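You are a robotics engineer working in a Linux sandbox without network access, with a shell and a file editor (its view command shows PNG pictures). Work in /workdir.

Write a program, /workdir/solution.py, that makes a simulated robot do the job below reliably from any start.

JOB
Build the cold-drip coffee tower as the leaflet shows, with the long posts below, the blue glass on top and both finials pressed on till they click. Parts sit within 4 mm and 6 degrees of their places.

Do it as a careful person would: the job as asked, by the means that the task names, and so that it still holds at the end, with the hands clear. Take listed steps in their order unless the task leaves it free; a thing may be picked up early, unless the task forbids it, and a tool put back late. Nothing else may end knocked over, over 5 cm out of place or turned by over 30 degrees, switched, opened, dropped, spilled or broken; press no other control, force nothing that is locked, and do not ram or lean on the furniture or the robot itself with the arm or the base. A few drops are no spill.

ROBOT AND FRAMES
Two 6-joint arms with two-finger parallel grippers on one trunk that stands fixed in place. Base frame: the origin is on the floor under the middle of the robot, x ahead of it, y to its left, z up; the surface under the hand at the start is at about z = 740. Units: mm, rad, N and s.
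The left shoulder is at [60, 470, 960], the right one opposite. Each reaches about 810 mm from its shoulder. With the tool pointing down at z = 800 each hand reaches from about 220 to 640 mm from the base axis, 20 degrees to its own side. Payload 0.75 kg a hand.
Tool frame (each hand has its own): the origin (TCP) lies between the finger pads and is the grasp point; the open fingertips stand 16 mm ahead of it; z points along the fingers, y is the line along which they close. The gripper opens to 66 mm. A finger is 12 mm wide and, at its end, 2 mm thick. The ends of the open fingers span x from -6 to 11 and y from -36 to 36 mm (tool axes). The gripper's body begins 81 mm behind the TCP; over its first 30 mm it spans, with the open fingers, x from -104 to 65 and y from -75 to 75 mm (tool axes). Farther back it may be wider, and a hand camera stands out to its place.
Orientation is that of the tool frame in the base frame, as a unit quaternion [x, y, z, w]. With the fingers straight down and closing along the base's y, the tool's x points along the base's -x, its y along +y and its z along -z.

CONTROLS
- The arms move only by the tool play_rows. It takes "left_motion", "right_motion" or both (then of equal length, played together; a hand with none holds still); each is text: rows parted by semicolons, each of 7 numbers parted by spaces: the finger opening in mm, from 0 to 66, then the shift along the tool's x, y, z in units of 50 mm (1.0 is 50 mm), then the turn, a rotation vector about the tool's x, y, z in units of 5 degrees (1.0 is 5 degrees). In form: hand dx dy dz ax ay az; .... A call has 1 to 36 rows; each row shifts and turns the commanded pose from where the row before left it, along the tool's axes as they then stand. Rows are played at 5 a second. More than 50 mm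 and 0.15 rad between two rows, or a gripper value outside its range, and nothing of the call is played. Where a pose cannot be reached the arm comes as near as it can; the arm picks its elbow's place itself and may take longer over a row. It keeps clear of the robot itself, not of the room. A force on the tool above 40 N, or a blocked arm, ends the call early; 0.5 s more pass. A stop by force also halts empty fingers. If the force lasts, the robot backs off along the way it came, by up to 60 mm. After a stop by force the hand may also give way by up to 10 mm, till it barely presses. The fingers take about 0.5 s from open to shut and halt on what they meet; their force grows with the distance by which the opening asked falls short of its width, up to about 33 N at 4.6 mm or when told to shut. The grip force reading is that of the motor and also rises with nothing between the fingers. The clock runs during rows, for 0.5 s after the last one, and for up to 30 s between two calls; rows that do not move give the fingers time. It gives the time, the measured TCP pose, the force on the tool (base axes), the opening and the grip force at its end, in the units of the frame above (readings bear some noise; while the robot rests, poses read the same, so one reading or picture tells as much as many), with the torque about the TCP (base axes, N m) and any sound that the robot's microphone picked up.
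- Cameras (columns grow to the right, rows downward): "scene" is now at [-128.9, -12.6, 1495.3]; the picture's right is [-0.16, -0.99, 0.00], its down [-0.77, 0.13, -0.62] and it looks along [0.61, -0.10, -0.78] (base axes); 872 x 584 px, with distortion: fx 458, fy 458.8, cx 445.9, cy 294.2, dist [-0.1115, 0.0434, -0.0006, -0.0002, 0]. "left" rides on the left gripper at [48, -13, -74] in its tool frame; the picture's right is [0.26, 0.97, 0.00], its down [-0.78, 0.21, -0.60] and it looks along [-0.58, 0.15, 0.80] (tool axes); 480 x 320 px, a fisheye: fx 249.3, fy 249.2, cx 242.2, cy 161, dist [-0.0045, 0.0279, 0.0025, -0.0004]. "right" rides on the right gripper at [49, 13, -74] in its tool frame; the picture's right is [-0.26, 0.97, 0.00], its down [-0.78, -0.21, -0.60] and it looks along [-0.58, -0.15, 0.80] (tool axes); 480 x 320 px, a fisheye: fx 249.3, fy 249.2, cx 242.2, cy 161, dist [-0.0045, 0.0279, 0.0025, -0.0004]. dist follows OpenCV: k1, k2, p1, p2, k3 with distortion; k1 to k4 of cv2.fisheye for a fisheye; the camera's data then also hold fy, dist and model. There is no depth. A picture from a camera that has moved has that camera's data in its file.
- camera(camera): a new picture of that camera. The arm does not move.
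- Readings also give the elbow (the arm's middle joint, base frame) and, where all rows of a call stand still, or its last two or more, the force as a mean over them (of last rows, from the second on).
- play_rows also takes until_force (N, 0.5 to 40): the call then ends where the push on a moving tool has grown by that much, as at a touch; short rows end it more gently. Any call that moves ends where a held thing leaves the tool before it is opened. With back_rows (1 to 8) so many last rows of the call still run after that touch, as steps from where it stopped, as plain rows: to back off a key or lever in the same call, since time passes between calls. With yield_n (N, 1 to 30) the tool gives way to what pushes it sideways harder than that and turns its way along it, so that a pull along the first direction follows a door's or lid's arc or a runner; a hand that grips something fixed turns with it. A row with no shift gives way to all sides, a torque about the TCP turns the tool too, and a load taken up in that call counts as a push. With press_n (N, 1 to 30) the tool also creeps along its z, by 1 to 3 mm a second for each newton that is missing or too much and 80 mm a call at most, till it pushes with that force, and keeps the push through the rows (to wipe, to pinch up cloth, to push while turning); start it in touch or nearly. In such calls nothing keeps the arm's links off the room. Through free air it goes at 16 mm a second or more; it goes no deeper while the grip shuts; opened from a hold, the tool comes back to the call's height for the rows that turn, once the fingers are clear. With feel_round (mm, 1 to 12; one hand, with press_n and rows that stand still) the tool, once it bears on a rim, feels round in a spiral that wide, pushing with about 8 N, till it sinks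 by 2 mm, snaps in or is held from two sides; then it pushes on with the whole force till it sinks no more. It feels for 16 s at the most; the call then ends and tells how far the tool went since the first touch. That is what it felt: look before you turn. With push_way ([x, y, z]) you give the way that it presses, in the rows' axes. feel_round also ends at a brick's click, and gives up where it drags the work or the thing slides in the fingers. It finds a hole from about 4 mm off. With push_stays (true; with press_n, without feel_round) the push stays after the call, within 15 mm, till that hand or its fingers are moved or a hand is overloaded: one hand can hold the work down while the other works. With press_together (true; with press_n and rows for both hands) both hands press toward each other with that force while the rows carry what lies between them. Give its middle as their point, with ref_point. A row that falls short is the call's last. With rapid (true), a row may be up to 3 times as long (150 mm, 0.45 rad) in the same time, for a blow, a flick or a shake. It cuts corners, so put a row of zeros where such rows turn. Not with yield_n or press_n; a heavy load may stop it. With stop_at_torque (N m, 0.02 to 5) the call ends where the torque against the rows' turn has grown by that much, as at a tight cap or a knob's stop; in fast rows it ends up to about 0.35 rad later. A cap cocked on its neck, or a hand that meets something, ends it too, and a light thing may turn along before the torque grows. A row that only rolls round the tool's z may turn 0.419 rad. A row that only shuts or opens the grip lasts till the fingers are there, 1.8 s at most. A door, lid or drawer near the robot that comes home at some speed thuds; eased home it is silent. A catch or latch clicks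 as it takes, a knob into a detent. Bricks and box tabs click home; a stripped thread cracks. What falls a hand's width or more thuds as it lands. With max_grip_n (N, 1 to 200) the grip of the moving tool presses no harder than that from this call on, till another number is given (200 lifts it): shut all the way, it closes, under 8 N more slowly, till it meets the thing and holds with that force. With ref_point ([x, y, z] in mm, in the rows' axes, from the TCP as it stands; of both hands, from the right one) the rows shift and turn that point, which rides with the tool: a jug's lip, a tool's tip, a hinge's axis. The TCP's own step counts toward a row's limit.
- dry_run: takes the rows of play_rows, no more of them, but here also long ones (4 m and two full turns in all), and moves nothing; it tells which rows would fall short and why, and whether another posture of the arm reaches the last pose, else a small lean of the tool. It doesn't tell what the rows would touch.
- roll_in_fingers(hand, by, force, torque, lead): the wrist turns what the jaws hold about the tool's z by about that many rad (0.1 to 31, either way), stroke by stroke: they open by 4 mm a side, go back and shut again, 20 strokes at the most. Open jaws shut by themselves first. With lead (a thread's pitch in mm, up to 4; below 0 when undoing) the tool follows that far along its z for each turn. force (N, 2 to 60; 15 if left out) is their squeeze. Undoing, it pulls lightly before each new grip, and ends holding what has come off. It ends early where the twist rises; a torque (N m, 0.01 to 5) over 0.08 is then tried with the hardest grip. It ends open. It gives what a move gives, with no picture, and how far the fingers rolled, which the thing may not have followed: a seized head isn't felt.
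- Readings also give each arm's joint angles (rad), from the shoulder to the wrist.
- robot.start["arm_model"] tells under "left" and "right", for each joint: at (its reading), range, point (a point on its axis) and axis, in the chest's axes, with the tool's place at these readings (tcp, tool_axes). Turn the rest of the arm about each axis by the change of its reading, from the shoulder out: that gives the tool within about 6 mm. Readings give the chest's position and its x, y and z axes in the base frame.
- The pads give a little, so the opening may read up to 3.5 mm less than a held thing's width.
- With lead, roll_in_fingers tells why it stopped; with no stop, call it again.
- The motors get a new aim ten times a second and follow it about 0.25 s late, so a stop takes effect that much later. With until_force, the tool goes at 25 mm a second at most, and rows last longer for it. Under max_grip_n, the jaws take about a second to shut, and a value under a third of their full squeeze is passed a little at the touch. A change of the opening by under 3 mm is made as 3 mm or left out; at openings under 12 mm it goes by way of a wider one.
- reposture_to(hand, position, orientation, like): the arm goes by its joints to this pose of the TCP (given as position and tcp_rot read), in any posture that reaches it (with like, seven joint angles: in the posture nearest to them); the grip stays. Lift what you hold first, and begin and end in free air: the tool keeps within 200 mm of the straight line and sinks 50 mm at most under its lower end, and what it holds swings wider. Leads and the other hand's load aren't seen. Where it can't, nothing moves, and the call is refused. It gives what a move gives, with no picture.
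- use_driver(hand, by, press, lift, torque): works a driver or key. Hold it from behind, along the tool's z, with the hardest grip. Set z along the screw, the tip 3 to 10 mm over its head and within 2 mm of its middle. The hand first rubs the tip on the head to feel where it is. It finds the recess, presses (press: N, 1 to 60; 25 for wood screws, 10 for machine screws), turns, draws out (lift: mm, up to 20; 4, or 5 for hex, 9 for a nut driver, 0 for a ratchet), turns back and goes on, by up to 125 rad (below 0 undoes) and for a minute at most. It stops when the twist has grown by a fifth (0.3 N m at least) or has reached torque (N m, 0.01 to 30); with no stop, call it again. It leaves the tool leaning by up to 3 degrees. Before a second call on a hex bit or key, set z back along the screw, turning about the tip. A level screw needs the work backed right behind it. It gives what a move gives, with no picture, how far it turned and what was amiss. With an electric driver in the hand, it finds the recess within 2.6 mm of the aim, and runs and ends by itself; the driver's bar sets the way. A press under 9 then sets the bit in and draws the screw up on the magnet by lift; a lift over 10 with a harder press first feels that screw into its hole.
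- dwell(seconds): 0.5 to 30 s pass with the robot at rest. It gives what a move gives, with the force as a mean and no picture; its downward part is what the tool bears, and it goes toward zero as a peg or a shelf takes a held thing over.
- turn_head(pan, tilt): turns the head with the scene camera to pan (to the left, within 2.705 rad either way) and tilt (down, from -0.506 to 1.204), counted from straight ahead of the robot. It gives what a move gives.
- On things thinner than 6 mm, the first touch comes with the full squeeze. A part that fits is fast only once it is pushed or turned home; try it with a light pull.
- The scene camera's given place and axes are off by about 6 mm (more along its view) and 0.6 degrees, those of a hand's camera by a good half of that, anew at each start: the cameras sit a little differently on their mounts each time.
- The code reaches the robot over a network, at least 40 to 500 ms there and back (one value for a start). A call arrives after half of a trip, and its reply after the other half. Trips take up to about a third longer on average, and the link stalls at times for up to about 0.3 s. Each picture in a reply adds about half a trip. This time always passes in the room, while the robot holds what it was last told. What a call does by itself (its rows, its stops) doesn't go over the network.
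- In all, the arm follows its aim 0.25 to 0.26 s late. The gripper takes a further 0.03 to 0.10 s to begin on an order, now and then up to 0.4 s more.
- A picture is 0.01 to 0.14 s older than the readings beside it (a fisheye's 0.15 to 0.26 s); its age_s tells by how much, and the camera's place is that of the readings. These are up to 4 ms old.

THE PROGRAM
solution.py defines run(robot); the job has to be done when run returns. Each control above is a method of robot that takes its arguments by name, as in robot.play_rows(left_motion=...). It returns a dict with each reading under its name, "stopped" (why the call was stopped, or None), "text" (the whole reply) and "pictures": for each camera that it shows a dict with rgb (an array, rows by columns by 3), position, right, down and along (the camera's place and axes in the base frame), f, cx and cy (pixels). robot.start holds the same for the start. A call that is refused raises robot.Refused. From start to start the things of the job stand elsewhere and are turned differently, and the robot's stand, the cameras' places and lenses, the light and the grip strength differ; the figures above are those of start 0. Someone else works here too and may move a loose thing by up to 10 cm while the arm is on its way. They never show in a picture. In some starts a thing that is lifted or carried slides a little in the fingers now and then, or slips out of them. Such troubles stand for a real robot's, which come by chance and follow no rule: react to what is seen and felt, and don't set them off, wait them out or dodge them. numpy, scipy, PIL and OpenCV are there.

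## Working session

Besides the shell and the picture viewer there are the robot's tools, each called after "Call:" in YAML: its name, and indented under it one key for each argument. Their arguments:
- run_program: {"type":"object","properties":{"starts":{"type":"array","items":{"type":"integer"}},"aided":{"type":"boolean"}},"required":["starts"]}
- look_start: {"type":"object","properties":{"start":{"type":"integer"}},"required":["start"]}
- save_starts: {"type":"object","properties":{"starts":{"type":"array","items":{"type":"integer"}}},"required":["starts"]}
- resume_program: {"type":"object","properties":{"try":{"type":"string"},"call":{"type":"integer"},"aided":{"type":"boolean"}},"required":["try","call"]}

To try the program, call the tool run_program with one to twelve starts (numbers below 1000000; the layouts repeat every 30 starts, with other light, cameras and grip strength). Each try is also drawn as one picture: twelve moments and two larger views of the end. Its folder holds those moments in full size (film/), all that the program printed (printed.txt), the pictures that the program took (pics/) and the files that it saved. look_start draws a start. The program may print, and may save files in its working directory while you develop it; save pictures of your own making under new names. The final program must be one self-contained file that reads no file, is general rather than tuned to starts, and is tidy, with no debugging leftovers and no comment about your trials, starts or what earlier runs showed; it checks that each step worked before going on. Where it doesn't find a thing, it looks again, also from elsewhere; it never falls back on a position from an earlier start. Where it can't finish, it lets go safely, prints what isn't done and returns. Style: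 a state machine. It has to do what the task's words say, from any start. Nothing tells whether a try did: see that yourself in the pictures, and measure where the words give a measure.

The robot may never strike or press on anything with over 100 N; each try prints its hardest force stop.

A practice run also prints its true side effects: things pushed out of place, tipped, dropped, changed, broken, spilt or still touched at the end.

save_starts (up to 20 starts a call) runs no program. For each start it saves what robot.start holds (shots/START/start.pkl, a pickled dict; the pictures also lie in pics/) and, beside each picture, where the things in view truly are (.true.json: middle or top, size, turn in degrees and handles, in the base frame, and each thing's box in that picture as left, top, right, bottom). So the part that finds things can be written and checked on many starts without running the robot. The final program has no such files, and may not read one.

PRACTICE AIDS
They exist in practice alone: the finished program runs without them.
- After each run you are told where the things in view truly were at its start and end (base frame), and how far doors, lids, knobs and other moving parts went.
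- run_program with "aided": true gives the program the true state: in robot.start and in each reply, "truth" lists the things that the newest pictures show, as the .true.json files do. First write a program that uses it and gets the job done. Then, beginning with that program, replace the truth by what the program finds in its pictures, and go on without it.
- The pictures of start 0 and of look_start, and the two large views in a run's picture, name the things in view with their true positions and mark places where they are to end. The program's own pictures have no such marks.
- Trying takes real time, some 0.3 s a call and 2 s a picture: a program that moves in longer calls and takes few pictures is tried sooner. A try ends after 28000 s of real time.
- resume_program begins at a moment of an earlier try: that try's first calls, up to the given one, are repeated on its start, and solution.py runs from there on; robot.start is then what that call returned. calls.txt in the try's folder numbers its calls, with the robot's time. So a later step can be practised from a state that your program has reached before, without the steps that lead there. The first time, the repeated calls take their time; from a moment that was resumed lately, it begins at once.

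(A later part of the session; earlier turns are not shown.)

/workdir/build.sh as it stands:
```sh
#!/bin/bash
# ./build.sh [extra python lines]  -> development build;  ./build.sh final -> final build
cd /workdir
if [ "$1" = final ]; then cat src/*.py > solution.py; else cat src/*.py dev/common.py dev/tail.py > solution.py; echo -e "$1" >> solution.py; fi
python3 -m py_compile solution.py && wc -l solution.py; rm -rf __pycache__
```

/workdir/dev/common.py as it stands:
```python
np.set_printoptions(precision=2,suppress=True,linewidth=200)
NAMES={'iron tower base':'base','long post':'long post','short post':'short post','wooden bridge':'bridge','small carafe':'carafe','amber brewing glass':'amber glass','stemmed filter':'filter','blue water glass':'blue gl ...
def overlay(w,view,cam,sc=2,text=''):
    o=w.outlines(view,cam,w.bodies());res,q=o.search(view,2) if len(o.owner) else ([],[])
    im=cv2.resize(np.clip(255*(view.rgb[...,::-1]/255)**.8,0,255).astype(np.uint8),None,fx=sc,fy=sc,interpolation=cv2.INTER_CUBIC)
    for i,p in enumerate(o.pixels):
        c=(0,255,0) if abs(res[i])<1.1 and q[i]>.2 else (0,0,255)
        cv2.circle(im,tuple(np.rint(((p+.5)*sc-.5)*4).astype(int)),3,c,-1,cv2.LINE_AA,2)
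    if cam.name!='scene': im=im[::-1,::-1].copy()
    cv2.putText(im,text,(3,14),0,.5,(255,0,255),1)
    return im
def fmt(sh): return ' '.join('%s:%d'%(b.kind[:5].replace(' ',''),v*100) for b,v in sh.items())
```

```bash
cd /workdir; cat src/55_drive.py src/40_bodies.py; sed -n 305,322p src/60_job.py
```

```text
# ---------------------------------------------------------------- moving

class Trouble(Exception):
    """A step went otherwise than planned."""


class Lag:
    """Learns by how much an arm's joints come to rest beside their aim.

    The unknowns: where the aim truly is (rows only move it), friction, its growth with a joint's load,
    sag under the arm's own weight, and the mass in the hand.
    """

    AIM, LOAD = slice(0, 6), slice(19, 20)
    SAG = np.array([0, 2.6, 2.5, 17, 5, 0]) / 1000       # rad per N m

    def __init__(self, arm):
        self.arm, self.belief = arm, Belief()
        self.belief.slot(np.zeros(6))
        for means, sigmas in (((2.3, 2, 2, 2, 3, 2.5), (1, 1.5, 1.5, 1.2, 1.2, 1.2)), ((1.5, 1.1, 7), (0.5, 0.6, 3)),
                              (1000 * self.SAG[1:5], (0.6, 0.6, 4, 5)), ((0,), (0,))):
            slot = self.belief.slot(np.array(sigmas) / 1000)
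            self.belief.mean[slot] = np.array(means) / 1000
        self.doubt_aim([2, 2, 9, 0.015, 0.015, 0.005])

    def doubt_aim(self, sigmas):
        self.belief.loosen(self.AIM, sigmas, lever(self.arm.read_pose.p))

    def load(self, kilograms):
        self.belief.forget(self.LOAD)
        self.belief.mean[self.LOAD] = kilograms
        self.belief.loosen(self.LOAD, [kilograms / 2])

    def rates(self, q, way):
        """How the joints' rest depends on the unknowns; way tells for each joint which way it last moved."""
        tool, points, axes = self.arm.ideal(q)
        masses = ((0.79, 0.33 * points[1] + 0.67 * points[2], 2), (0.85, 0.3 * points[2] + 0.7 * points[3], 3),
                  (0.7, (points[3] + tool.p) / 2, 6), (1.0, tool.p, 6))
        *links, load = (9.81e-3 * mass * (np.cross(UP, point - points) * axes).sum(1) * (np.arange(6) < joints)
                        for mass, point, joints in masses)
        weight = sum(links)
        return np.c_[self.undo(q) @ lever(-tool.p), -np.diag(way), -np.diag(way * np.abs(weight))[:, 1:4],
                     np.diag(weight)[:, 1:5], load * self.SAG]

    def undo(self, q):
        """The turns of the joints that give the tool a small twist."""
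        return np.linalg.pinv(self.arm.jacobian(q) * TURN_LEVER[:, None], rcond=0.02) * TURN_LEVER

    def aim_for(self, q, way):
        return self.arm.ideal(q - self.rates(q, way) @ self.belief.mean)[0]

    def learn(self, q, way, travel):
        """Takes in how the arm missed q; gives the move that puts the aim as reckoned onto the true one."""
        belief, rates, miss = self.belief, self.rates(q, way), np.clip(self.arm.q - q, -0.04, 0.04)
        scatter = self.undo(q) * anyhow(0.6, 0.0015)
        noise = 0.0017 + 0.001 * min(1, travel / 300) + 0.01 * (np.abs(way) < 1) + 0.05 * (abs(q[4]) < 0.2)
        noise = np.diag(noise ** 2) + scatter @ scatter.T
        surprise = miss @ np.linalg.solve(rates @ belief.cov @ rates.T + noise, miss)
        self.doubt_aim(anyhow(0.1, 0.0002) * np.clip(surprise - 18, 1, 12))
        gain = belief.cov @ rates.T @ np.linalg.inv(rates @ belief.cov @ rates.T + noise)
        belief.mean += gain @ miss
        belief.cov -= gain @ rates @ belief.cov
        correction, belief.mean[self.AIM] = Pose().nudged(belief.mean[self.AIM]), 0
        return correction


class Servo:
    """Plays joint paths of one arm, leading each joint by what holds it back."""

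    def __init__(self, robot, world, arm):
        self.robot, self.world, self.arm = robot, world, arm
        self.aim, self.lag, self.way = arm.read_pose, Lag(arm), np.zeros(6)
        self.grip = arm.opening
        self.heard = ""

    def send(self, poses, **options):
        """Plays commanded poses."""
        for first in range(0, len(poses), 36):
            rows = []
            for pose in poses[first:first + 36]:
                step = self.aim.inverse() * pose
                row = np.clip(self.grip, 0, WIDE), *step.p / 50, *turn_vector(step.R) / (5 * DEGREE)
                rows.append(" ".join(f"{value:.4f}" for value in row))
                self.aim = pose
            reply = self.robot.play_rows(**{self.arm.name + "_motion": ";".join(rows)}, **options)
            self.world.read(reply, self.arm)
            self.heard += str(reply.get("heard") or "")
            halt = reply.get("stopped") or next((key for key in reply if "out of reach" in key), None)
            if halt:
                self.aim, self.way = self.arm.read_pose, np.zeros(6)
                self.lag.doubt_aim(anyhow(8, 0.02))
                raise Trouble(f"the {self.arm.name} arm stopped: {halt}")

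    def follow(self, postures, stride=40.0, learn=True, still=1, **options):
        """Goes through the postures, easing in and out; stride gives the millimetres a row, maybe by posture."""
        path = [self.arm.q]
        for q in postures:
            path.extend(np.linspace(path[-1], q, 2 + int(np.abs(q - path[-1]).max() / 0.03))[1:])
        path = np.array(path)
        tools = [self.arm.ideal(q)[0] for q in path]
        stride = np.array([stride(q) for q in path[1:]]) if callable(stride) else stride
        steps = np.abs([a.twist_to(b) for a, b in zip(tools, tools[1:])])
        rows = np.r_[0, np.cumsum(np.max([np.linalg.norm(steps[:, :3], axis=1) / stride,
                                          np.linalg.norm(steps[:, 3:], axis=1) / np.minimum(stride / 250, 0.13),
                                          np.abs(np.diff(path, axis=0)).max(1) / 0.2], 0) + 1e-9)]
        pace = np.ones(int(rows[-1] + 1.9) + (rows[-1] > 4))
        pace[[0, -1]] = 0.5
        poses, last = [], path[0]
        for mark in np.cumsum(pace) / pace.sum() * rows[-1]:
            q = np.array([np.interp(mark, rows, joint) for joint in path.T])
            self.way = np.clip(self.way + (q - last) / 0.0008, -1, 1)
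            poses.append(self.lag.aim_for(q, self.way))
            last = q
        self.send(within_limits(self.aim, poses) + poses[-1:] * still, **options)
        if learn:
            self.aim = self.lag.learn(last, self.way, span(path[0], last)) * self.aim

    def line(self, *targets, **options):
        """Takes the tool along straight lines through the target poses."""
        postures, pose = [self.arm.q], self.arm.pose
        for target in targets:
            twist = pose.twist_to(target)
            for t in np.linspace(0, 1, 2 + int(length(twist[:3]) / 8 + length(twist[3:]) / 0.05))[1:]:
                postures.append(self.arm.joints(pose.nudged(t * twist), postures[-1]))
                if postures[-1] is None:
                    raise Trouble(f"the {self.arm.name} arm cannot reach along its way")
            pose = target
        self.follow(postures[1:], **options)

    def push(self, target, newtons):
        """Keeps the tool at the target while it bears straight down with about this force."""
        q = self.arm.joints(target, self.arm.q)
        if q is None:
            raise Trouble(f"the {self.arm.name} arm cannot reach where it is to push")
        torques = -self.arm.jacobian(q)[2] * newtons / 1000
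        self.way = np.clip(torques / 0.5, -1, 1)
        goal = self.arm.ideal(q - self.lag.rates(q, self.way) @ self.lag.belief.mean + Lag.SAG * torques)[0]
        self.send([self.aim.nudged(self.aim.twist_to(goal) * k / 4) for k in range(1, 5)] + [goal])

    def fingers(self, opening, **options):
        self.grip = opening
        self.send([self.aim] * 2, **options)


def within_limits(start, poses):
    """The poses with others put between them where one row could not bridge the gap."""
    result = []
    for pose in poses:
        twist = start.twist_to(pose)
        count = 1 + int(max(length(twist[:3]) / 49, length(twist[3:]) / 0.147))
        result += [start.nudged(twist * k / count) for k in range(1, count)] + [pose]
        start = pose
    return result

# ---------------------------------------------------------------- what is believed about arms, cameras and parts

class Belief:
    """One Gaussian over the errors of the arms, the cameras and the parts' poses; each owns a slot of it."""

    def __init__(self):
        self.mean, self.cov = np.zeros(0), np.zeros((0, 0))

    def slot(self, sigmas):
        first = len(self.mean)
        self.mean = np.r_[self.mean, np.zeros(len(sigmas))]
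        self.cov = block_diag(self.cov, np.diag(np.square(sigmas)))
        return slice(first, len(self.mean))

    def forget(self, slot):
        self.mean[slot] = self.cov[slot] = self.cov[:, slot] = 0

    def loosen(self, slot, sigmas, axes=None):
        root = np.diag(sigmas) if axes is None else axes * sigmas
        self.cov[slot, slot] += root @ root.T

    def columns(self, slot, block):
        matrix = np.zeros((6, len(self.mean)))
        matrix[:, slot] = block
        return matrix


class Part:
    """A part whose pose is kept relative to its carrier: another part, an arm, or nothing (the table)."""

    def __init__(self, kind, belief):
        self.kind, self.shape, self.belief = kind, SHAPES[kind], belief
        self.slot = belief.slot(np.zeros(6))
        self.anchor = self.carrier = None
        self.doubted = False         # a hand's camera has yet to see it where it is believed to be
        self.trace = np.array([430.0, -60.0, TABLE])        # where it was last surely seen

    @property
    def known(self):
        return self.anchor is not None and (self.carrier is None or self.carrier.known)

    @property
    def local(self):
        return self.anchor.nudged(self.belief.mean[self.slot])

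    @property
    def pose(self):
        return self.carrier.pose * self.local if self.carrier else self.local

    @property
    def middle(self):
        return self.pose.out(self.shape.middle)

    def doubt(self):
        if not self.doubted:
            self.doubted, self.trace = True, np.r_[self.middle[:2], TABLE]

    def forget(self):
        self.doubt()
        self.anchor = self.carrier = None

    def put(self, pose, sigmas, carrier=None):
        """Believes the part to be at this pose in the carrier's frame."""
        self.anchor, self.carrier = pose, carrier
        self.belief.forget(self.slot)
        self.loosen(sigmas)

    def loosen(self, sigmas):
        """Allows for a shift and turn along the carrier's axes; a held part turns about the pads."""
        pivot = PAD - self.local.p if isinstance(self.carrier, Arm) else np.zeros(3)
        self.belief.loosen(self.slot, sigmas, lever(pivot))

    def motion(self):
        """How the part moves with each number of the belief."""
        if not self.carrier:
            return self.belief.columns(self.slot, lever(self.pose.p))
        return self.carrier.motion() + self.belief.columns(self.slot, lever(self.pose.p, self.carrier.pose.R))


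class Finger:
    kind = "finger"

    def __init__(self, arm, side):
        self.arm, self.side, self.shape, self.slot = arm, side, FINGERS[side], None

    @property
    def pose(self):
        return self.arm.pose * Pose((0, self.side * self.arm.opening / 2 + self.arm.pad[1], 0))

    def motion(self):
        return self.arm.motion() + self.arm.belief.columns(self.arm.jaw, np.r_[self.arm.pose.R[:, 1], 0, 0, 0][:, None])


class HeadCamera:
    name = "scene"

    def __init__(self, belief):
        self.belief = belief
        self.slot = belief.slot([4, 4, 7, 0.008, 0.008, 0.008])
        self.given = self.white = None

    def register(self, view):
        self.given = view.given

    @property
    def pose(self):
        return self.given * Pose().nudged(self.belief.mean[self.slot])

    def motion(self):
        return self.belief.columns(self.slot, lever(self.pose.p, self.given.R))


class HandCamera:
    def __init__(self, arm, picture):
        self.arm, self.name, self.belief, self.slot = arm, arm.name, arm.belief, arm.slot
        self.mount = arm.ideal(arm.q)[0].inverse() * View(picture).given
        self.error = self.belief.slot([3.2, 3.2, 3.2, 0.005, 0.005, 0.005])
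        self.told, self.count = self.mount, 0        # the mount as the pictures tell it on average
        self.white = None

    def register(self, view):
        """Follows the joints' creep since the last reading, which the picture's own pose tells."""
        tool = self.arm.ideal(self.arm.q)[0]
        self.count += 1
        self.told = self.told.nudged(self.told.twist_to(tool.inverse() * view.given) / self.count)
        self.arm.adjust(tool.twist_to(view.given * self.told.inverse()), 30)

    @property
    def local(self):
        return self.mount.nudged(self.belief.mean[self.error])

    @property
    def pose(self):
        return self.arm.pose * self.local

    def motion(self):
        return self.arm.motion() + self.belief.columns(self.error, lever(self.pose.p, self.arm.pose.R))


PAD = np.array([2.5, 0.0, 6.0])       # middle of the pads in the tool frame
NAIL = np.array([9.6, 0.0, 15.3])     # the corner of the fingers' ends that is lowest when the hand leans
WIDE = 66.0
UPPER_ARM = np.array([59.55, 0.0, 300.0])
FOREARM, HAND = 300.0, 199.7
LIMITS = np.array([[-3.0, -1.75, 0.42, -3.0, -1.75, -3.0], [3.0, 1.2, 2.9, 3.0, 2.1, 3.0]])
SLOP = np.full(6, 0.0007)
TURN_LEVER = np.array([1, 1, 1, 500, 500, 500])       # weighs the turn of a twist against its shift

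# Balls that cover the hand (x, y, z, radius in the tool frame), and a finger from its pad outward.
HAND_BALLS = np.array([(0, 0, -122, 38), (0, 0, -160, 36), (0, 0, -200, 44), (-87, 0, -122, 33), (-50, 0, -135, 24),
                       (55, 13, -84, 14), (38, 13, -92, 12)]
                      + [(x, y, -92, 20) for x in (-12, 19) for y in (-60, -30, 0, 30, 60)], float)
FINGER_BALLS = np.array([(3.4, 1, 11, 5), (2.5, 4, 1, 8.5), (1, 7, -12, 12.5), (6, 13, -30, 14), (-10, 10, -30, 12),
                         (15, 16, -50, 16), (-12, 15, -52, 18), (0, 18, -70, 22)], float)
LINK_RADII = np.array([50, 40, 38, 42, 55, 42, 36, 40, 46], float)


class Arm:
    """An arm's joints as read, and the model that tells where its hand truly is."""

    known = True

    def __init__(self, name, belief, start):
        self.name, self.belief = name, belief
        self.side = -1 if name == "left" else 1
        self.shoulder = np.array([60.0, -470.0 * self.side, 960.0])
        self.stand = belief.slot([2.5, 2.5, 2, 0.004, 0.004, 0.003])
        self.offsets = belief.slot([0.012, 0.009, 0.009, 0.035, 0.022, 0.03])
        self.slop = belief.slot(SLOP)
        self.slot = slice(self.stand.start, self.slop.stop)
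        self.jaw = belief.slot([0.7])
        self.q = self.opening = self.squeeze = self.read_pose = None
        self.read(start)
        self.fingers = [Finger(self, side) for side in (-1, 1)]
        self.camera = HandCamera(self, start["pictures"][name])
        self.held = None
        self.calibrated = False

    def read(self, reply):
        self.q = np.delete(np.array(reply[self.name + "_joint angles"], float), 2)
        self.opening = float(reply[self.name + "_gripper_width"])
        self.squeeze = float(reply[self.name + "_grip_force"])
        self.read_pose = Pose(reply[self.name + "_position"],
                              Rotation.from_quat(reply[self.name + "_tcp_rot"]).as_matrix())
        self.adjust(self.read_pose.p - self.ideal(self.q)[0].p, 200)

    def adjust(self, twist, damping):
        """Corrects the joints' readings so that the tool makes this small shift, or shift and turn."""
        scale = TURN_LEVER[:len(twist)]
        rates = self.jacobian(self.q)[:len(twist)] * scale[:, None]
        self.q = self.q + np.linalg.solve(rates.T @ rates + damping ** 2 * np.eye(6), rates.T @ (twist * scale))

    def jacobian(self, q):
        tool, points, axes = self.ideal(q)
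        return np.c_[np.cross(axes, tool.p - points), axes].T

    def ideal(self, q):
        """The tool's pose in a faultless arm, with a point on each joint's axis and that axis."""
        s = self.side
        upper = about_z(s * q[0]) @ about_y(q[1])
        fore = upper @ about_y(q[2])
        wrist = fore @ about_z(s * q[3]) @ about_y(q[4])
        elbow = self.shoulder + upper @ UPPER_ARM
        centre = elbow + FOREARM * fore[:, 2]
        return (Pose(centre + HAND * wrist[:, 2], wrist @ about_z(s * q[5])),
                np.array([self.shoulder, self.shoulder, elbow, centre, centre, centre]),
                np.array([s * UP, upper[:, 1], upper[:, 1], s * fore[:, 2], wrist[:, 1], s * wrist[:, 2]]))

    def errors(self):
        mean = self.belief.mean
        stand = Pose(self.shoulder).nudged(mean[self.stand]) * Pose(-self.shoulder)
        return stand, mean[self.offsets] + mean[self.slop]

    def tool(self, q):
        stand, offsets = self.errors()
        return stand * self.ideal(q + offsets)[0]

    def joints(self, pose, near=None):
        """The readings at which the tool truly has this pose, or None if it is out of reach."""
        stand, offsets = self.errors()
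        pose = stand.inverse() * pose
        x, y, z = pose.p - HAND * pose.R[:, 2] - self.shoulder
        far, upper = length((x, y, z)), length(UPPER_ARM)
        if not 50 < far < upper + FOREARM:
            return None
        crook, bearing = np.arctan2(UPPER_ARM[0], UPPER_ARM[2]), np.arctan2(y, x)
        lift = np.arctan2(np.hypot(x, y), z) - np.arccos((far ** 2 + upper ** 2 - FOREARM ** 2) / (2 * far * upper))
        bend = np.arccos((far ** 2 - upper ** 2 - FOREARM ** 2) / (2 * upper * FOREARM))
        m = (about_z(bearing) @ about_y(lift + bend)).T @ pose.R
        wrist = np.array([self.side * np.arctan2(m[1, 2], m[0, 2]), np.arccos(np.clip(m[2, 2], -1, 1)),
                          self.side * np.arctan2(m[2, 1], -m[2, 0])])
        if abs(wrap(wrist[0] - (0 if near is None else near[3]))) > np.pi / 2:
            wrist = wrap(wrist * (1, -1, 1) + (np.pi, 0, np.pi))
        q = np.r_[self.side * bearing, lift - crook, bend + crook, wrist] - offsets
        return q if (LIMITS[0] < q).all() and (q < LIMITS[1]).all() else None

    @property
    def pose(self):
        return self.tool(self.q)

    @property
    def pad(self):
        return PAD + (0, self.belief.mean[self.jaw][0], 0)

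    def bearing(self, point):
        return float(np.arctan2(point[1] - self.shoulder[1], point[0] - self.shoulder[0]))

    def motion(self):
        _, points, axes = self.ideal(self.q + self.errors()[1])
        turns = np.c_[np.cross(points, axes), axes].T
        return self.belief.columns(self.slot, np.c_[lever(self.shoulder), turns, turns])

    def balls(self, q, opening):
        """Balls (x, y, z, radius) that cover the links, then the hand, then the fingers."""
        stand, offsets = self.errors()
        tool, points, _ = self.ideal(q + offsets)
        links = np.vstack([np.linspace(points[1], points[2], 5), np.linspace(points[2], points[3], 6)[1:-1]])
        local = np.vstack([HAND_BALLS * (1, self.side, 1, 1)]
                          + [(FINGER_BALLS + (0, opening / 2, 0, 0)) * (1, side, 1, 1) for side in (-1, 1)])
        return np.c_[stand.out(np.vstack([links, tool.out(local[:, :3])])), np.r_[LINK_RADII, local[:, 3]]]
        return self.press if self.part.kind == "finial" else self.release

    def withdraw(self):
        """Lifts a part that has not gone in, for another try."""
        self.tries += 1
        if self.tries % 4 == 0:
            raise Trouble(f"the {self.part.kind} does not go in")
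        self.servos[self.arm].line(self.arm.pose.shifted(
            (self.entry() + HOVER - self.offset()[1]) * UP), stride=6, learn=False)
        self.jostle()
        return self.align

    def press(self):
        """Presses the held finial down until it clicks, or slides in the fingers."""
        self.bear_down(self.arm.pose, (12, 19, 25, 31, 36))
        return self.release

    def release(self):
```

```bash
cd /workdir; ./build.sh final; head -30 solution.py; cat dev/tail.py | head -120
```

```text
2222 solution.py
from collections import namedtuple
from functools import partial
from itertools import islice, product

import cv2
import numpy as np
from scipy.linalg import block_diag
from scipy.spatial import ConvexHull, cKDTree
from scipy.spatial.transform import Rotation

# ---------------------------------------------------------------- frames

UP = np.array([0.0, 0.0, 1.0])
TABLE = 740.0
DEGREE = np.pi / 180


def unit(v):
    return v / np.maximum(np.linalg.norm(v, axis=-1, keepdims=True), 1e-12)


def length(v):
    return float(np.linalg.norm(v))


def wrap(angle):
    return (angle + np.pi) % (2 * np.pi) - np.pi


def turn(vector):

# ======== development only
import pickle,time,os,traceback
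np.set_printoptions(precision=1,suppress=True,linewidth=200)
OUT=open('out.txt','w')
def say(*a): _print(*a,file=OUT,flush=True)
_print=print
def print(*a): _print(*a);say('##',*a)
class Proxy:
    def __init__(s,robot):
        s.robot=robot;s.start=robot.start;s.Refused=robot.Refused;s.n=0;s.truth=None;s.clock=0;s.last=None
    def __getattr__(s,name):
        def call(**k):
            r=getattr(s.robot,name)(**k);s.n+=1
            if r.get('truth') is not None: s.truth=r['truth']
            s.clock=r.get('clock',s.clock)
            if name!='camera': s.last=r
            ex={a:v for a,v in r.items() if not a.startswith(('left_','right_','chest','head','text','truth','pictures','clock','stops so','taken')) and 'allow' not in a and v is not None}
            if ex: say('   extra',s.n,ex)
            return r
        return call
def state_of(j):
    w=j.world;B=w.parts+w.arms;ix=lambda b:None if b is None else B.index(b);pr=lambda p:None if p is None else (p.p,p.R)
    return dict(mean=w.belief.mean.copy(),cov=w.belief.cov.copy(),parts=[(pr(p.anchor),ix(p.carrier)) for p in w.parts],
        arms=[(a.q,a.opening,ix(a.held),a.calibrated,pr(a.camera.mount),a.camera.white) for a in w.arms],told=[(pr(a.camera.told),a.camera.count) for a in w.arms],head=(pr(w.head.given),w.head.white),doubted=[p.doubted for p in w.parts],clicked=[ix(p) for p in j.tower.clicked],more=(j.setbacks,j.tries,None,[v.heard for v in j.servos.values()]),trace=[p.trace for p in w.parts],searched=[(ix(v.part),v.spot,v.sight) for v in j.searched],
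        built=[ix(p) for p in j.tower.built],servos=[(pr(v.aim),v.grip,v.way,(v.lag.belief.mean.copy(),v.lag.belief.cov.copy())) for v in j.servos.values()],
        job=(ix(j.part),ix(j.arm),j.hold and (HOLDS[j.part.kind]+FALLEN_HOLDS.get(j.part.kind,[])).index(j.hold),pr(j.stop),pr(j.spin),j.side))
def restore(j,S):
    w=j.world;B=w.parts+w.arms;ob=lambda i:None if i is None else B[i];po=lambda p:None if p is None else Pose(*p)
    w.belief.mean,w.belief.cov=S['mean'].copy(),S['cov'].copy()
    for p,(a,c) in zip(w.parts,S['parts']): p.anchor,p.carrier=po(a),ob(c)
    for a,(q,o,h,c,m,wh) in zip(w.arms,S['arms']): a.q,a.opening,a.held,a.calibrated,a.camera.mount,a.camera.white=q,o,ob(h),c,po(m),wh
    w.head.given,w.head.white=po(S['head'][0]),S['head'][1];j.tower.built=[ob(i) for i in S['built']]
    for v,(a,g,way,lead) in zip(j.servos.values(),S['servos']): v.aim,v.grip,v.way,(v.lag.belief.mean,v.lag.belief.cov)=po(a),g,way,lead
    p,a,h,st,sp,j.side=S['job'];j.part,j.arm,j.stop,j.spin=ob(p),ob(a),po(st),po(sp);j.hold=None if h is None else (HOLDS[j.part.kind]+FALLEN_HOLDS.get(j.part.kind,[]))[h]
    for v in j.servos.values(): b=v.lag.belief;b.mean,b.cov=b.mean[:20].copy(),b.cov[:20,:20].copy()
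    for a,(t,c) in zip(w.arms,S.get('told',[])): a.camera.told,a.camera.count=po(t),c
    for p,d in zip(w.parts,S.get('doubted',[])): p.doubted=d
    j.tower.clicked={ob(i) for i in S.get('clicked',[])}
    if 'more' in S:
        j.setbacks,j.tries,_,H=S['more']
        for v,h in zip(j.servos.values(),H): v.heard=h
    for p,t in zip(w.parts,S.get('trace',[])): p.trace=t
    j.searched=[Visit(ob(v[0]),v[1],v[-1]) for v in S.get('searched',[])]
    if 'backdrop' in S: w.backdrop,w.bare_table=S['backdrop'],S['bare'];w.beyond=cKDTree(S.get('beyond',S['backdrop']))
def keep(name,obj):
    os.makedirs('dump',exist_ok=True);pickle.dump(obj,open('dump/'+name+'.pkl','wb'))
STATES='survey take_stock comb look_ahead choose approach grasp carry set_down align insert withdraw press tamp release inspect recover regain finish give_up'.split()
_follow=Servo.follow
MOVES=[];DROP={};STATE=[''];DROPS={}
_send=Servo.send
def send(s,poses,**k):
    q0=s.arm.q.copy();a0=s.aim
    try:
        d=DROP.get('armed')
        if d and s.arm.held and len(poses)>3 and (d[0]=='carry')==(STATE[0]=='carry') and STATE[0] in('grasp','carry'):
            DROP['armed']=None;i=1+int(d[1]*(min(len(poses),12)-3));p=s.arm.held;w=s.arm.opening
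            rows=[];aim=s.aim
            for n,pose in enumerate(poses[:i+2]+poses[i+1:i+2]*2):
                st=aim.inverse()*pose;aim=pose;rows.append(' '.join('%.4f'%v for v in (0 if n<i else min(66,w+12),*st.p/50,*turn_vector(st.R)/(5*DEGREE))))
            r=s.robot.play_rows(**{s.arm.name+'_motion':';'.join(rows)});s.aim=aim;s.world.read(r,s.arm);s.grip=0;_send(s,[aim]*2);s.way*=0
            say('## INJECTED DROP of',p.kind,'from',p.pose.p);DROP['show']=p.kind
            raise Trouble('injected drop')
        _send(s,poses,**k)
    finally: MOVES.append(dict(n=s.robot.n,arm=s.arm.name,q0=q0,q=s.arm.q.copy(),aim0=(a0.p,a0.R),poses=[(p.p,p.R) for p in poses],way=s.way.copy(),held=s.arm.held and s.arm.held.kind,opt=k,F=s.robot.last.get(s.arm.name+'_wrist_force'),T=s.robot.last.get(s.arm.name+'_wrist_torque')))
Servo.send=send
def follow(s,postures,*a,**k):
    try: _follow(s,postures,*a,**k)
    finally:
        MOVES[-1]['goal']=postures[-1];want=s.arm.tool(postures[-1]);r=s.robot.last;h=s.arm.name
        say('   %d %.0fs mv %s to %s err %s dq %s F %s w %.1f g %.0f'%(s.robot.n,s.robot.clock,h[0].upper(),want.p.round(),s.arm.pose.p-want.p,((s.arm.q-postures[-1])*1e3).round().astype(int),np.round(r.get(h+'_wrist_force',0)).astype(int),s.arm.opening,s.arm.squeeze))
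Servo.follow=follow
_seek=World.seek
def seek(w,part,view,cam,share,sig):
    p0=part.pose;r=_seek(w,part,view,cam,share,sig);t=p0.twist_to(part.pose)
    if r>share: say('      seek %s %d -> %d moved %s turned %.1f'%(part.kind,100*share,100*r,t[:3],np.degrees(length(t[3:]))))
    return r
World.seek=seek
_find=World.find
def find(w,part,view,cam,share,fallen):
    was=part.known and part.pose.p;t0=time.process_time();r=_find(w,part,view,cam,share,fallen)
    if w.bare_table is not None: say('      find',part.kind,cam.name,'fallen',fallen,'was',was,'%d -> %d'%(100*share,100*r),r>share and (part.pose.p,round(np.degrees(part.pose.lean))),'cpu %.1f'%(time.process_time()-t0))
    return r
World.find=find
_push=Servo.push;PUSH=[]
def push(s,t,n):
    try: _push(s,t,n)
    finally:
        f=unit(t.R[:,2]*(1,1,0));A=np.array([f,np.cross(UP,f),UP])
        if n and not PUSH: PUSH.append(t.p)
        T=[u for u in s.robot.truth or [] if u['centre'][2]>820 and length(np.array(u['centre'][:2])-t.p[:2])<45]
        if len(PUSH)<2: PUSH.append({u['name']:np.array(u['centre']) for u in T})
        o=PUSH[0] if len(PUSH)==2 else t.p
        say('   %d push %d'%(s.robot.n,n),'aim',A@(t.p-o),'at',A@(s.arm.pose.p-o),'F',A@s.robot.last[s.arm.name+'_wrist_force'],'w',s.arm.opening,' '.join('%s%s/%d'%(u['name'][0],(A@(u['centre']-PUSH[-1].get(u['name'],0))).round().astype(int),u['tilt']) for u in T))
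        if not n: PUSH.clear()
Servo.push=push
class Dev(Job):
    def __init__(s,robot):
        super().__init__(robot)
        for n in STATES+[n for n in MORE if hasattr(s,n)]:
            if hasattr(s,n): setattr(s,n,s.wrap(n,getattr(s,n)))
    def wrap(s,n,f):
        def g():
            if len(s.tower.built)>=STOP_AT and n=='take_stock': return None
            info='';STATE[0]=n
            if n=='grasp' and len(s.tower.built) in DROPS and s.part.kind==s.tower.kind: DROP['armed']=DROPS.pop(len(s.tower.built))
            if n=='approach': info='%s %s pitch %.0f w %.0f side %s stop %s at %s'%(s.part.kind,s.arm.name,np.degrees(np.arccos(-s.hold.tool.R[2,2])),s.hold.width,s.side,s.stop and s.stop.p,s.part.pose.p)
            say('%s [%d] call %d t %.0f real %.0f %s'%(n.upper(),len(s.tower.built),s.robot.n,s.robot.clock,time.time()-T0,info))
            keep('s%03d_%s'%(s.robot.n,n),dict(state_of(s),backdrop=s.world.backdrop,bare=s.world.bare_table,beyond=s.world.beyond.data))
            r=f()
            if n=='survey':
                for a in s.world.arms: say('  ',a.name,'offsets',s.world.belief.mean[a.offsets]*1e3,'pad',a.pad)
                say('  ',[(p.kind[:5],p.pose.p[:2].round().tolist()) if p.known else p.kind for p in s.world.parts])
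            if n=='inspect' and s.part.known: say('   seated',s.part.kind,s.part.local.p-s.tower_place.p,'lean %.1f'%np.degrees(s.part.local.lean))
            return r
        return g
    def let_go(s,*a,**k):
        s.tower_place=s.tower.place(s.side or 0);return super().let_go(*a,**k)
    def snap(s,cam):
        S=state_of(s);v=super().snap(cam);keep('v%03d'%s.robot.n,dict(S,cam=cam.name,truth=s.robot.truth));return v
```

Call:
run_program:
  starts: [30,31]

```text
start 30: the program ran to its end; ended at 683 s after 391 calls; force stops 0; side effects: none; picture: runs/042_start30/film.png
truly, at the start (base frame, mm): iron tower base middle [537.0, -104.0, 759.0], turned 97.0 degrees; long post middle [537.0, 229.0, 817.0], turned -92.0 degrees; short post middle [533.0, 129.0, 797.0], turned -92.0 degrees; wooden bridge middle [295.0, 121.0, 746.0], turned -94.0 degrees; long post middle [535.0, 179.0, 817.0], turned -92.0 degrees; short post middle [531.0, 79.0, 797.0], turned -92.0 degrees; wooden bridge middle [416.0, 105.0, 746.0], turned -71.0 degrees; small carafe middle [397.0, -294.0, 778.0], turned 38.0 degrees; amber brewing glass middle [386.0, -93.0, 769.0], turned -8.0 degrees; stemmed filter middle [268.0, -141.0, 774.0], turned -63.0 degrees; blue water glass middle [509.0, -544.0, 780.0], turned -85.0 degrees; wooden lid middle [609.0, -340.0, 755.0], turned -76.0 degrees; brass finial middle [302.0, -371.0, 752.0], turned 13.0 degrees; brass finial middle [291.0, -248.0, 752.0], turned 138.0 degrees; peg board middle [534.0, 154.0, 752.0], turned -92.0 degrees
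truly, at the end (base frame, mm): iron tower base middle [537.0, -104.0, 759.0], turned 97.0 degrees; long post middle [546.0, -172.0, 827.0], turned -149.0 degrees; short post middle [546.0, -172.0, 924.0], turned -149.0 degrees; wooden bridge middle [538.0, -104.0, 871.0], turned -83.0 degrees; long post middle [529.0, -36.0, 827.0], turned -153.0 degrees; short post middle [529.0, -36.0, 924.0], turned -160.0 degrees; wooden bridge middle [538.0, -103.0, 954.0], turned -83.0 degrees; small carafe middle [538.0, -104.0, 798.0], turned 46.0 degrees; amber brewing glass middle [539.0, -104.0, 886.0], turned -18.0 degrees; stemmed filter middle [538.0, -104.0, 895.0], turned -108.0 degrees; blue water glass middle [539.0, -104.0, 980.0], turned -41.0 degrees; wooden lid middle [538.0, -103.0, 1028.0], turned -32.0 degrees; brass finial middle [546.0, -172.0, 973.0], turned -63.0 degrees; brass finial middle [529.0, -36.0, 973.0], turned 110.0 degrees; juice beaker middle [395.0, 755.0, 773.0], turned -90.0 degrees; auger middle [390.0, 845.0, 778.0], turned -90.0 degrees
the tower is built

start 31: the program ran to its end; ended at 622 s after 358 calls; force stops 0; side effects: none; picture: runs/042_start31/film.png
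truly, at the start (base frame, mm): iron tower base middle [538.0, 94.0, 759.0], turned -157.0 degrees; long post middle [592.0, 385.0, 817.0], turned -71.0 degrees; short post middle [625.0, 291.0, 797.0], turned -71.0 degrees; wooden bridge middle [322.0, 333.0, 746.0], turned 105.0 degrees; long post middle [608.0, 338.0, 817.0], turned -71.0 degrees; short post middle [641.0, 244.0, 797.0], turned -71.0 degrees; wooden bridge middle [481.0, 331.0, 746.0], turned -85.0 degrees; small carafe middle [608.0, -275.0, 778.0], turned -179.0 degrees; amber brewing glass middle [386.0, -134.0, 769.0], turned -14.0 degrees; stemmed filter middle [441.0, -324.0, 774.0], turned 101.0 degrees; blue water glass middle [581.0, -86.0, 780.0], turned -54.0 degrees; wooden lid middle [363.0, 22.0, 755.0], turned 29.0 degrees; brass finial middle [312.0, 157.0, 752.0], turned -140.0 degrees; brass finial middle [455.0, -89.0, 752.0], turned 172.0 degrees; peg board middle [617.0, 314.0, 752.0], turned -71.0 degrees
truly, at the end (base frame, mm): iron tower base middle [538.0, 94.0, 759.0], turned -157.0 degrees; long post middle [601.0, 121.0, 827.0], turned -95.0 degrees; short post middle [601.0, 121.0, 924.0], turned -85.0 degrees; wooden bridge middle [539.0, 94.0, 954.0], turned 24.0 degrees; long post middle [476.0, 67.0, 827.0], turned -98.0 degrees; short post middle [476.0, 67.0, 924.0], turned -91.0 degrees; wooden bridge middle [539.0, 93.0, 871.0], turned 23.0 degrees; small carafe middle [539.0, 95.0, 798.0], turned -66.0 degrees; amber brewing glass middle [540.0, 93.0, 886.0], turned 16.0 degrees; blue water glass middle [540.0, 94.0, 980.0], turned -55.0 degrees; wooden lid middle [540.0, 94.0, 1028.0], turned 28.0 degrees; brass finial middle [476.0, 67.0, 973.0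], turned -93.0 degrees; brass finial middle [601.0, 121.0, 973.0], turned -176.0 degrees
the tower is built
```

```bash
cd /workdir; sed -n 120,200p dev/tail.py; cat lg.sh; W=200 ./lg.sh 41_18 | grep -n -B6 -A3 "out of reach" | head -60
```

```text
        S=state_of(s);v=super().snap(cam);keep('v%03d'%s.robot.n,dict(S,cam=cam.name,truth=s.robot.truth));return v
    def look(s,cam,*a,**k):
        v,sh=super().look(cam,*a,**k);n=s.robot.n;p=s.part;t=''
        if p is not None and p.known:
            t='%s %d'%(p.kind[:5],100*sh.get(p,-.01))
            if p.carrier in s.world.arms and s.spin is not None and len(s.tower.built)<13:
                g=s.goal();M=p.motion()-s.world.base.motion();M=lever(-p.pose.p)@M;sg=np.sqrt(np.diag(M@s.world.belief.cov@M.T))
                t+=' off %s (%.1f) sig %s lean %.1f inhand %s'%(p.pose.p-g.p,offset_of(p,p.pose,g)[0],sg[:3],np.degrees(p.pose.lean),(p.local*s.hold.tool).p if p.kind=='bridge' else p.local.out((0,0,STYLES[p.kind].height))-s.arm.pad)
            T=[u for u in s.robot.truth or [] if NAMES.get(u['name'])==p.kind]
            if T:
                c=p.pose.out(p.shape.middle);u=min(T,key=lambda u:length(u['centre']-c));t+=' | err %s tilt %s'%(c-u['centre'],u['tilt'])
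        if DROP.get('show') and cam.name=='scene': kind=DROP.pop('show');say('## rest',[(u['centre'],u['tilt']) for u in s.robot.truth or [] if NAMES.get(u['name'])==kind])
        bad={b:x for b,x in sh.items() if x<.6}
        say('   %d look %s %s | mean %d of %d %s'%(n,cam.name[0].upper(),t,100*np.mean(list(sh.values()) or [0]),len(sh),fmt(bad)))
        if OVERLAYS: os.makedirs('ov',exist_ok=True);cv2.imwrite('ov/%03d.jpg'%n,overlay(s.world,v,cam,1 if cam.name=='scene' else 2,str(n)),[1,88])
        return v,sh
NDROPS=0;SEED=0;DROPSTEPS=range(13);MORE=[];STOP_AT=99;OVERLAYS=True;RESUME=None;T0=time.time()
def run(robot):
    try:
        p=Proxy(robot)
        if RESUME:
            d,name=RESUME;p.start=pickle.load(open('/workdir/runs/%s/dump/start.pkl'%d,'rb'));j=Dev(p);p.n=int(name[1:4]);restore(j,pickle.load(open('/workdir/runs/%s/dump/%s.pkl'%(d,name),'rb')))
            j.survey=getattr(j,name[5:]);j.tower_place=j.tower.place(j.side or 0)
        else: j=Dev(p)
        if NDROPS and not RESUME:
            R=np.random.default_rng(int(abs(p.start['left_position'][0]*10+p.start['right_position'][1]*1000))+SEED)
            for i in R.choice(DROPSTEPS,NDROPS,replace=False): DROPS[int(i)]=('carry' if R.random()<.7 else 'grasp',R.random())
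            say('## drops',DROPS)
        keep('start',p.start);j.run()
    except Exception: say(traceback.format_exc());raise
    finally: keep('moves',MOVES)
    say('END real %.0f'%(time.time()-T0),os.getcwd(),os.path.exists('/workdir/src'))
#!/bin/bash
# ./lg.sh RUN[_start] : the log of a run
d=$(ls -d /workdir/runs/$(printf %03d $((10#${1%%_*})))_start$([[ $1 == *_* ]] && echo ${1##*_} || echo '*') | head -1)
cut -c1-${W:-190} $d/out.txt | grep -v '^LOOK_AH\|^CHOOSE\|^TAKE_ST'
242-   186 450s mv R to [ 254. -164.  817.] err [0.2 0.  0.3] dq [-1 -2  2  3 -2  1] F [1 1 2] w 66.1 g 0
243-   187 look R amber 94 | err [7.8 8.1 0.7] tilt 90 | mean 78 of 5 finge:32
244-      find amber glass right fallen True was [214.  -93.3 769. ] 94 -> 94 False cpu 0.0
245-   188 453s mv R to [ 241. -152.  793.] err [1.8 0.3 0.8] dq [-3 -2 -1  1 -1 -6] F [-1 -1  2] w 66.1 g 0
246-   189 look R amber 90 | err [7.8 8.1 0.6] tilt 90 | mean 67 of 4 filte:12
247-      find amber glass right fallen True was [214.  -93.3 769. ] 90 -> 90 False cpu 0.0
248:   extra 190 {'right hand out of reach, approached as far as the arm can': "row 2 (row 2: the arm would meet the robot's body; short by 4.0 mm and 0.0 rad)"}
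249-   190 455s mv R to [ 231. -142.  772.] err [ 5.9 -2.7 10.7] dq [-16 -32  -2 -37  19  26] F [ 0 -1  3] w 66.1 g 0
250:## trouble: the right arm stopped: right hand out of reach, approached as far as the arm can
251-RECOVER [4] call 190 t 455 real 1196 
252-   192 459s mv R to [ 252. -160.  814.] err [1.1 1.9 0.4] dq [ -4   5  -3  17   4 -22] F [ 0  1 -4] w 66.1 g 0
253-   193 look R amber 94 | err [7.8 8.1 0.5] tilt 90 | mean 81 of 5 finge:37
--
256-   195 473s mv R to [ 253. -164.  817.] err [2.6 3.3 2.9] dq [ 3 -7 -5  5 -7  2] F [ 3  3 -4] w 66.1 g 0
257-   196 look R amber 95 | err [7.8 8.1 0.6] tilt 90 | mean 72 of 5 lid:40 finge:32
258-      find amber glass right fallen True was [214.  -93.3 768.9] 95 -> 95 False cpu 0.0
259-   197 476s mv R to [ 241. -152.  792.] err [-2.  -0.7 -0.6] dq [ 4 -2  6  1 -4  5] F [1 0 3] w 66.1 g 0
260-   198 look R amber 96 | err [7.8 8.1 0.5] tilt 90 | mean 65 of 4 filte:14 finge:51
261-      find amber glass right fallen True was [213.9 -93.3 768.9] 96 -> 96 False cpu 0.0
262:   extra 199 {'right hand out of reach, approached as far as the arm can': "row 2 (row 2: the arm would meet the robot's body; short by 12.0 mm and 0.0 rad)"}
263-   199 478s mv R to [ 231. -142.  772.] err [ 5.4 -8.4 15. ] dq [-27 -50  10 -53  33  48] F [ 0 -1  2] w 66.1 g 0
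264:## trouble: the right arm stopped: right hand out of reach, approached as far as the arm can
265-RECOVER [4] call 199 t 478 real 1267 
266-   201 482s mv R to [ 252. -166.  820.] err [0.5 2.3 1.7] dq [ 3 -4 -1  8 -5 -8] F [ 0  1 -5] w 66.1 g 0
267-   202 look R amber 92 | err [7.8 8.1 0.5] tilt 90 | mean 71 of 5 lid:35 finge:35
--
271-   204 498s mv R to [ 253. -164.  817.] err [-0.   0.1  1.6] dq [ 0 -6  1 -1  1 -2] F [-2 -1  2] w 66.1 g 0
272-   205 look R amber 92 | err [7.8 8.1 0.4] tilt 90 | mean 77 of 5 finge:35
273-      find amber glass right fallen True was [213.9 -93.3 768.7] 92 -> 92 False cpu 0.0
274-   206 501s mv R to [ 241. -152.  792.] err [2.  1.7 0.5] dq [ 1 -2 -1  5 -9 -1] F [0 0 2] w 66.1 g 0
275-   207 look R amber 97 | err [7.8 8.1 0.4] tilt 90 | mean 81 of 4 
276-      find amber glass right fallen True was [213.9 -93.3 768.7] 97 -> 97 False cpu 0.0
277:   extra 208 {'right hand out of reach, approached as far as the arm can': "row 2 (row 2: the arm would meet the robot's body; short by 5.0 mm and 0.0 rad)"}
278-   208 503s mv R to [ 231. -142.  772.] err [ 6.9 -2.9 10. ] dq [-20 -30   1 -22  16  17] F [2 0 3] w 66.1 g 0
279:## trouble: the right arm stopped: right hand out of reach, approached as far as the arm can
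280-RECOVER [4] call 208 t 503 real 1346 
281-   210 507s mv R to [ 253. -161.  814.] err [-1.1  0.6  0.5] dq [ 1 -2  4  8 -1 -6] F [ 0  0 -5] w 66.1 g 0
282-   211 look R amber 94 | err [7.7 8.1 0.3] tilt 90 | mean 76 of 5 lid:59 finge:40
--
286-   213 519s mv R to [ 253. -164.  817.] err [ 0.7 -0.2  0.5] dq [-1 -2  0 -2 -2 -1] F [-1  0 -5] w 66.1 g 0
287-   214 look R amber 95 | err [7.7 8.1 0.3] tilt 90 | mean 79 of 5 finge:37
288-      find amber glass right fallen True was [213.9 -93.3 768.6] 95 -> 95 False cpu 0.0
289-   215 522s mv R to [ 241. -152.  792.] err [2.  1.3 0.8] dq [-1  1 -7 -3  1  4] F [-2 -1  2] w 66.1 g 0
290-   216 look R amber 96 | err [7.7 8.  0.3] tilt 90 | mean 80 of 4 filte:55
291-      find amber glass right fallen True was [213.8 -93.3 768.6] 96 -> 96 False cpu 0.0
292:   extra 217 {'right hand out of reach, approached as far as the arm can': "row 2 (row 2: the arm would meet the robot's body; short by 3.0 mm and 0.0 rad)"}
293-   217 524s mv R to [ 231. -142.  772.] err [ 6.  -0.9  8.5] dq [-13 -23  -5 -25  14  18] F [1 1 2] w 66.1 g 0
294:## trouble: the right arm stopped: right hand out of reach, approached as far as the arm can
295-RECOVER [4] call 217 t 524 real 1405 
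296-   219 528s mv R to [ 253. -159.  813.] err [0.7 1.7 2.6] dq [-1 -2 -5  6  8 -8] F [-1  1 -4] w 66.1 g 0
297-   220 look R amber 93 | err [7.7 8.  0.3] tilt 90 | mean 78 of 5 lid:58 finge:40
--
301-   222 543s mv R to [ 253. -164.  817.] err [0.5 0.3 0.7] dq [ 1 -5  3  3 -6  1] F [ 3  4 -4] w 66.1 g 0
302-   223 look R amber 92 | err [7.7 8.  0.2] tilt 90 | mean 77 of 5 finge:35
303-      find amber glass right fallen True was [213.8 -93.4 768.5] 92 -> 92 False cpu 0.0
304-   224 546s mv R to [ 241. -152.  792.] err [ 0.3  0.6 -0.2] dq [ 2 -1  1  2 -6  7] F [-2 -3  2] w 66.1 g 0
305-   225 look R amber 97 | err [7.7 8.  0.2] tilt 90 | mean 71 of 4 filte:26
306-      find amber glass right fallen True was [213.8 -93.4 768.5] 97 -> 97 False cpu 0.0
307:   extra 226 {'right hand out of reach, approached as far as the arm can': "row 2 (row 2: the arm would meet the robot's body; short by 7.0 mm and 0.0 rad)"}
308-   226 548s mv R to [ 231. -142.  772.] err [ 5.6 -4.8 11.1] dq [-18 -36   3 -42  21  33] F [ 0 -2  2] w 66.1 g 0
```

```bash
cd /workdir; grep -h "out of reach" runs/041_*/out.txt | cut -c1-420 | sort | uniq -c | sort -rn | head -30; grep -n "DECK" src/*.py
```

```text
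     19 ## trouble: the right arm stopped: right hand out of reach, approached as far as the arm can
      1 ## trouble: the left arm stopped: left hand out of reach, approached as far as the arm can
      1    extra 570 {'right hand out of reach, approached as far as the arm can': "row 8 (row 8: the arm can't take that pose from this posture; short by 24.0 mm and 0.052 rad)"}
      1    extra 52 {'left hand out of reach, approached as far as the arm can': "row 3 (row 3: the arm can't take that pose from this posture; short by 18.0 mm and 0.0 rad)"}
      1    extra 307 {'right hand out of reach, approached as far as the arm can': "row 2 (row 2: the arm would meet the robot's body; short by 8.0 mm and 0.0 rad)"}
      1    extra 298 {'right hand out of reach, approached as far as the arm can': "row 2 (row 2: the arm would meet the robot's body; short by 6.0 mm and 0.0 rad)"}
      1    extra 289 {'right hand out of reach, approached as far as the arm can': "row 2 (row 2: the arm would meet the robot's body; short by 6.0 mm and 0.0 rad)"}
      1    extra 280 {'right hand out of reach, approached as far as the arm can': "row 2 (row 2: the arm would meet the robot's body; short by 11.0 mm and 0.0 rad)"}
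      1    extra 271 {'right hand out of reach, approached as far as the arm can': "row 2 (row 2: the arm would meet the robot's body; short by 5.0 mm and 0.0 rad)"}
      1    extra 262 {'right hand out of reach, approached as far as the arm can': "row 2 (row 2: the arm would meet the robot's body; short by 5.0 mm and 0.0 rad)"}
      1    extra 253 {'right hand out of reach, approached as far as the arm can': "row 2 (row 2: the arm would meet the robot's body; short by 10.0 mm and 0.0 rad)"}
      1    extra 244 {'right hand out of reach, approached as far as the arm can': "row 2 (row 2: the arm would meet the robot's body; short by 8.0 mm and 0.0 rad)"}
      1    extra 235 {'right hand out of reach, approached as far as the arm can': "row 2 (row 2: the arm would meet the robot's body; short by 5.0 mm and 0.0 rad)"}
      1    extra 226 {'right hand out of reach, approached as far as the arm can': "row 2 (row 2: the arm would meet the robot's body; short by 7.0 mm and 0.0 rad)"}
      1    extra 217 {'right hand out of reach, approached as far as the arm can': "row 2 (row 2: the arm would meet the robot's body; short by 3.0 mm and 0.0 rad)"}
      1    extra 208 {'right hand out of reach, approached as far as the arm can': "row 2 (row 2: the arm would meet the robot's body; short by 5.0 mm and 0.0 rad)"}
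      1    extra 199 {'right hand out of reach, approached as far as the arm can': "row 2 (row 2: the arm would meet the robot's body; short by 12.0 mm and 0.0 rad)"}
      1    extra 190 {'right hand out of reach, approached as far as the arm can': "row 2 (row 2: the arm would meet the robot's body; short by 4.0 mm and 0.0 rad)"}
      1    extra 154 {'right hand out of reach, approached as far as the arm can': "row 3 (row 3: the arm would meet the robot's body; short by 4.0 mm and 0.0 rad)"}
      1    extra 145 {'right hand out of reach, approached as far as the arm can': "row 3 (row 3: the arm would meet the robot's body; short by 4.0 mm and 0.0 rad)"}
      1    extra 136 {'right hand out of reach, approached as far as the arm can': "row 3 (row 3: the arm would meet the robot's body; short by 5.0 mm and 0.0 rad)"}
      1    extra 127 {'right hand out of reach, approached as far as the arm can': "row 3 (row 3: the arm would meet the robot's body; short by 4.0 mm and 0.0 rad)"}
src/30_view.py:83:DECK_FRONT, DECK_TOP = 170.0, 833.0      # the robot's own deck, which carries the arms
src/30_view.py:103:    if eye[0] < DECK_FRONT:
src/30_view.py:104:        hidden |= eye[2] + sight[:, 2] * (DECK_FRONT + 4 - eye[0]) / np.maximum(sight[:, 0], 1e-6) < DECK_TOP
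src/50_plan.py:173:        gaps = np.minimum(gaps, np.hypot(np.maximum(x - DECK_FRONT, 0), np.maximum(z - DECK_TOP, 0)) - 10)
```

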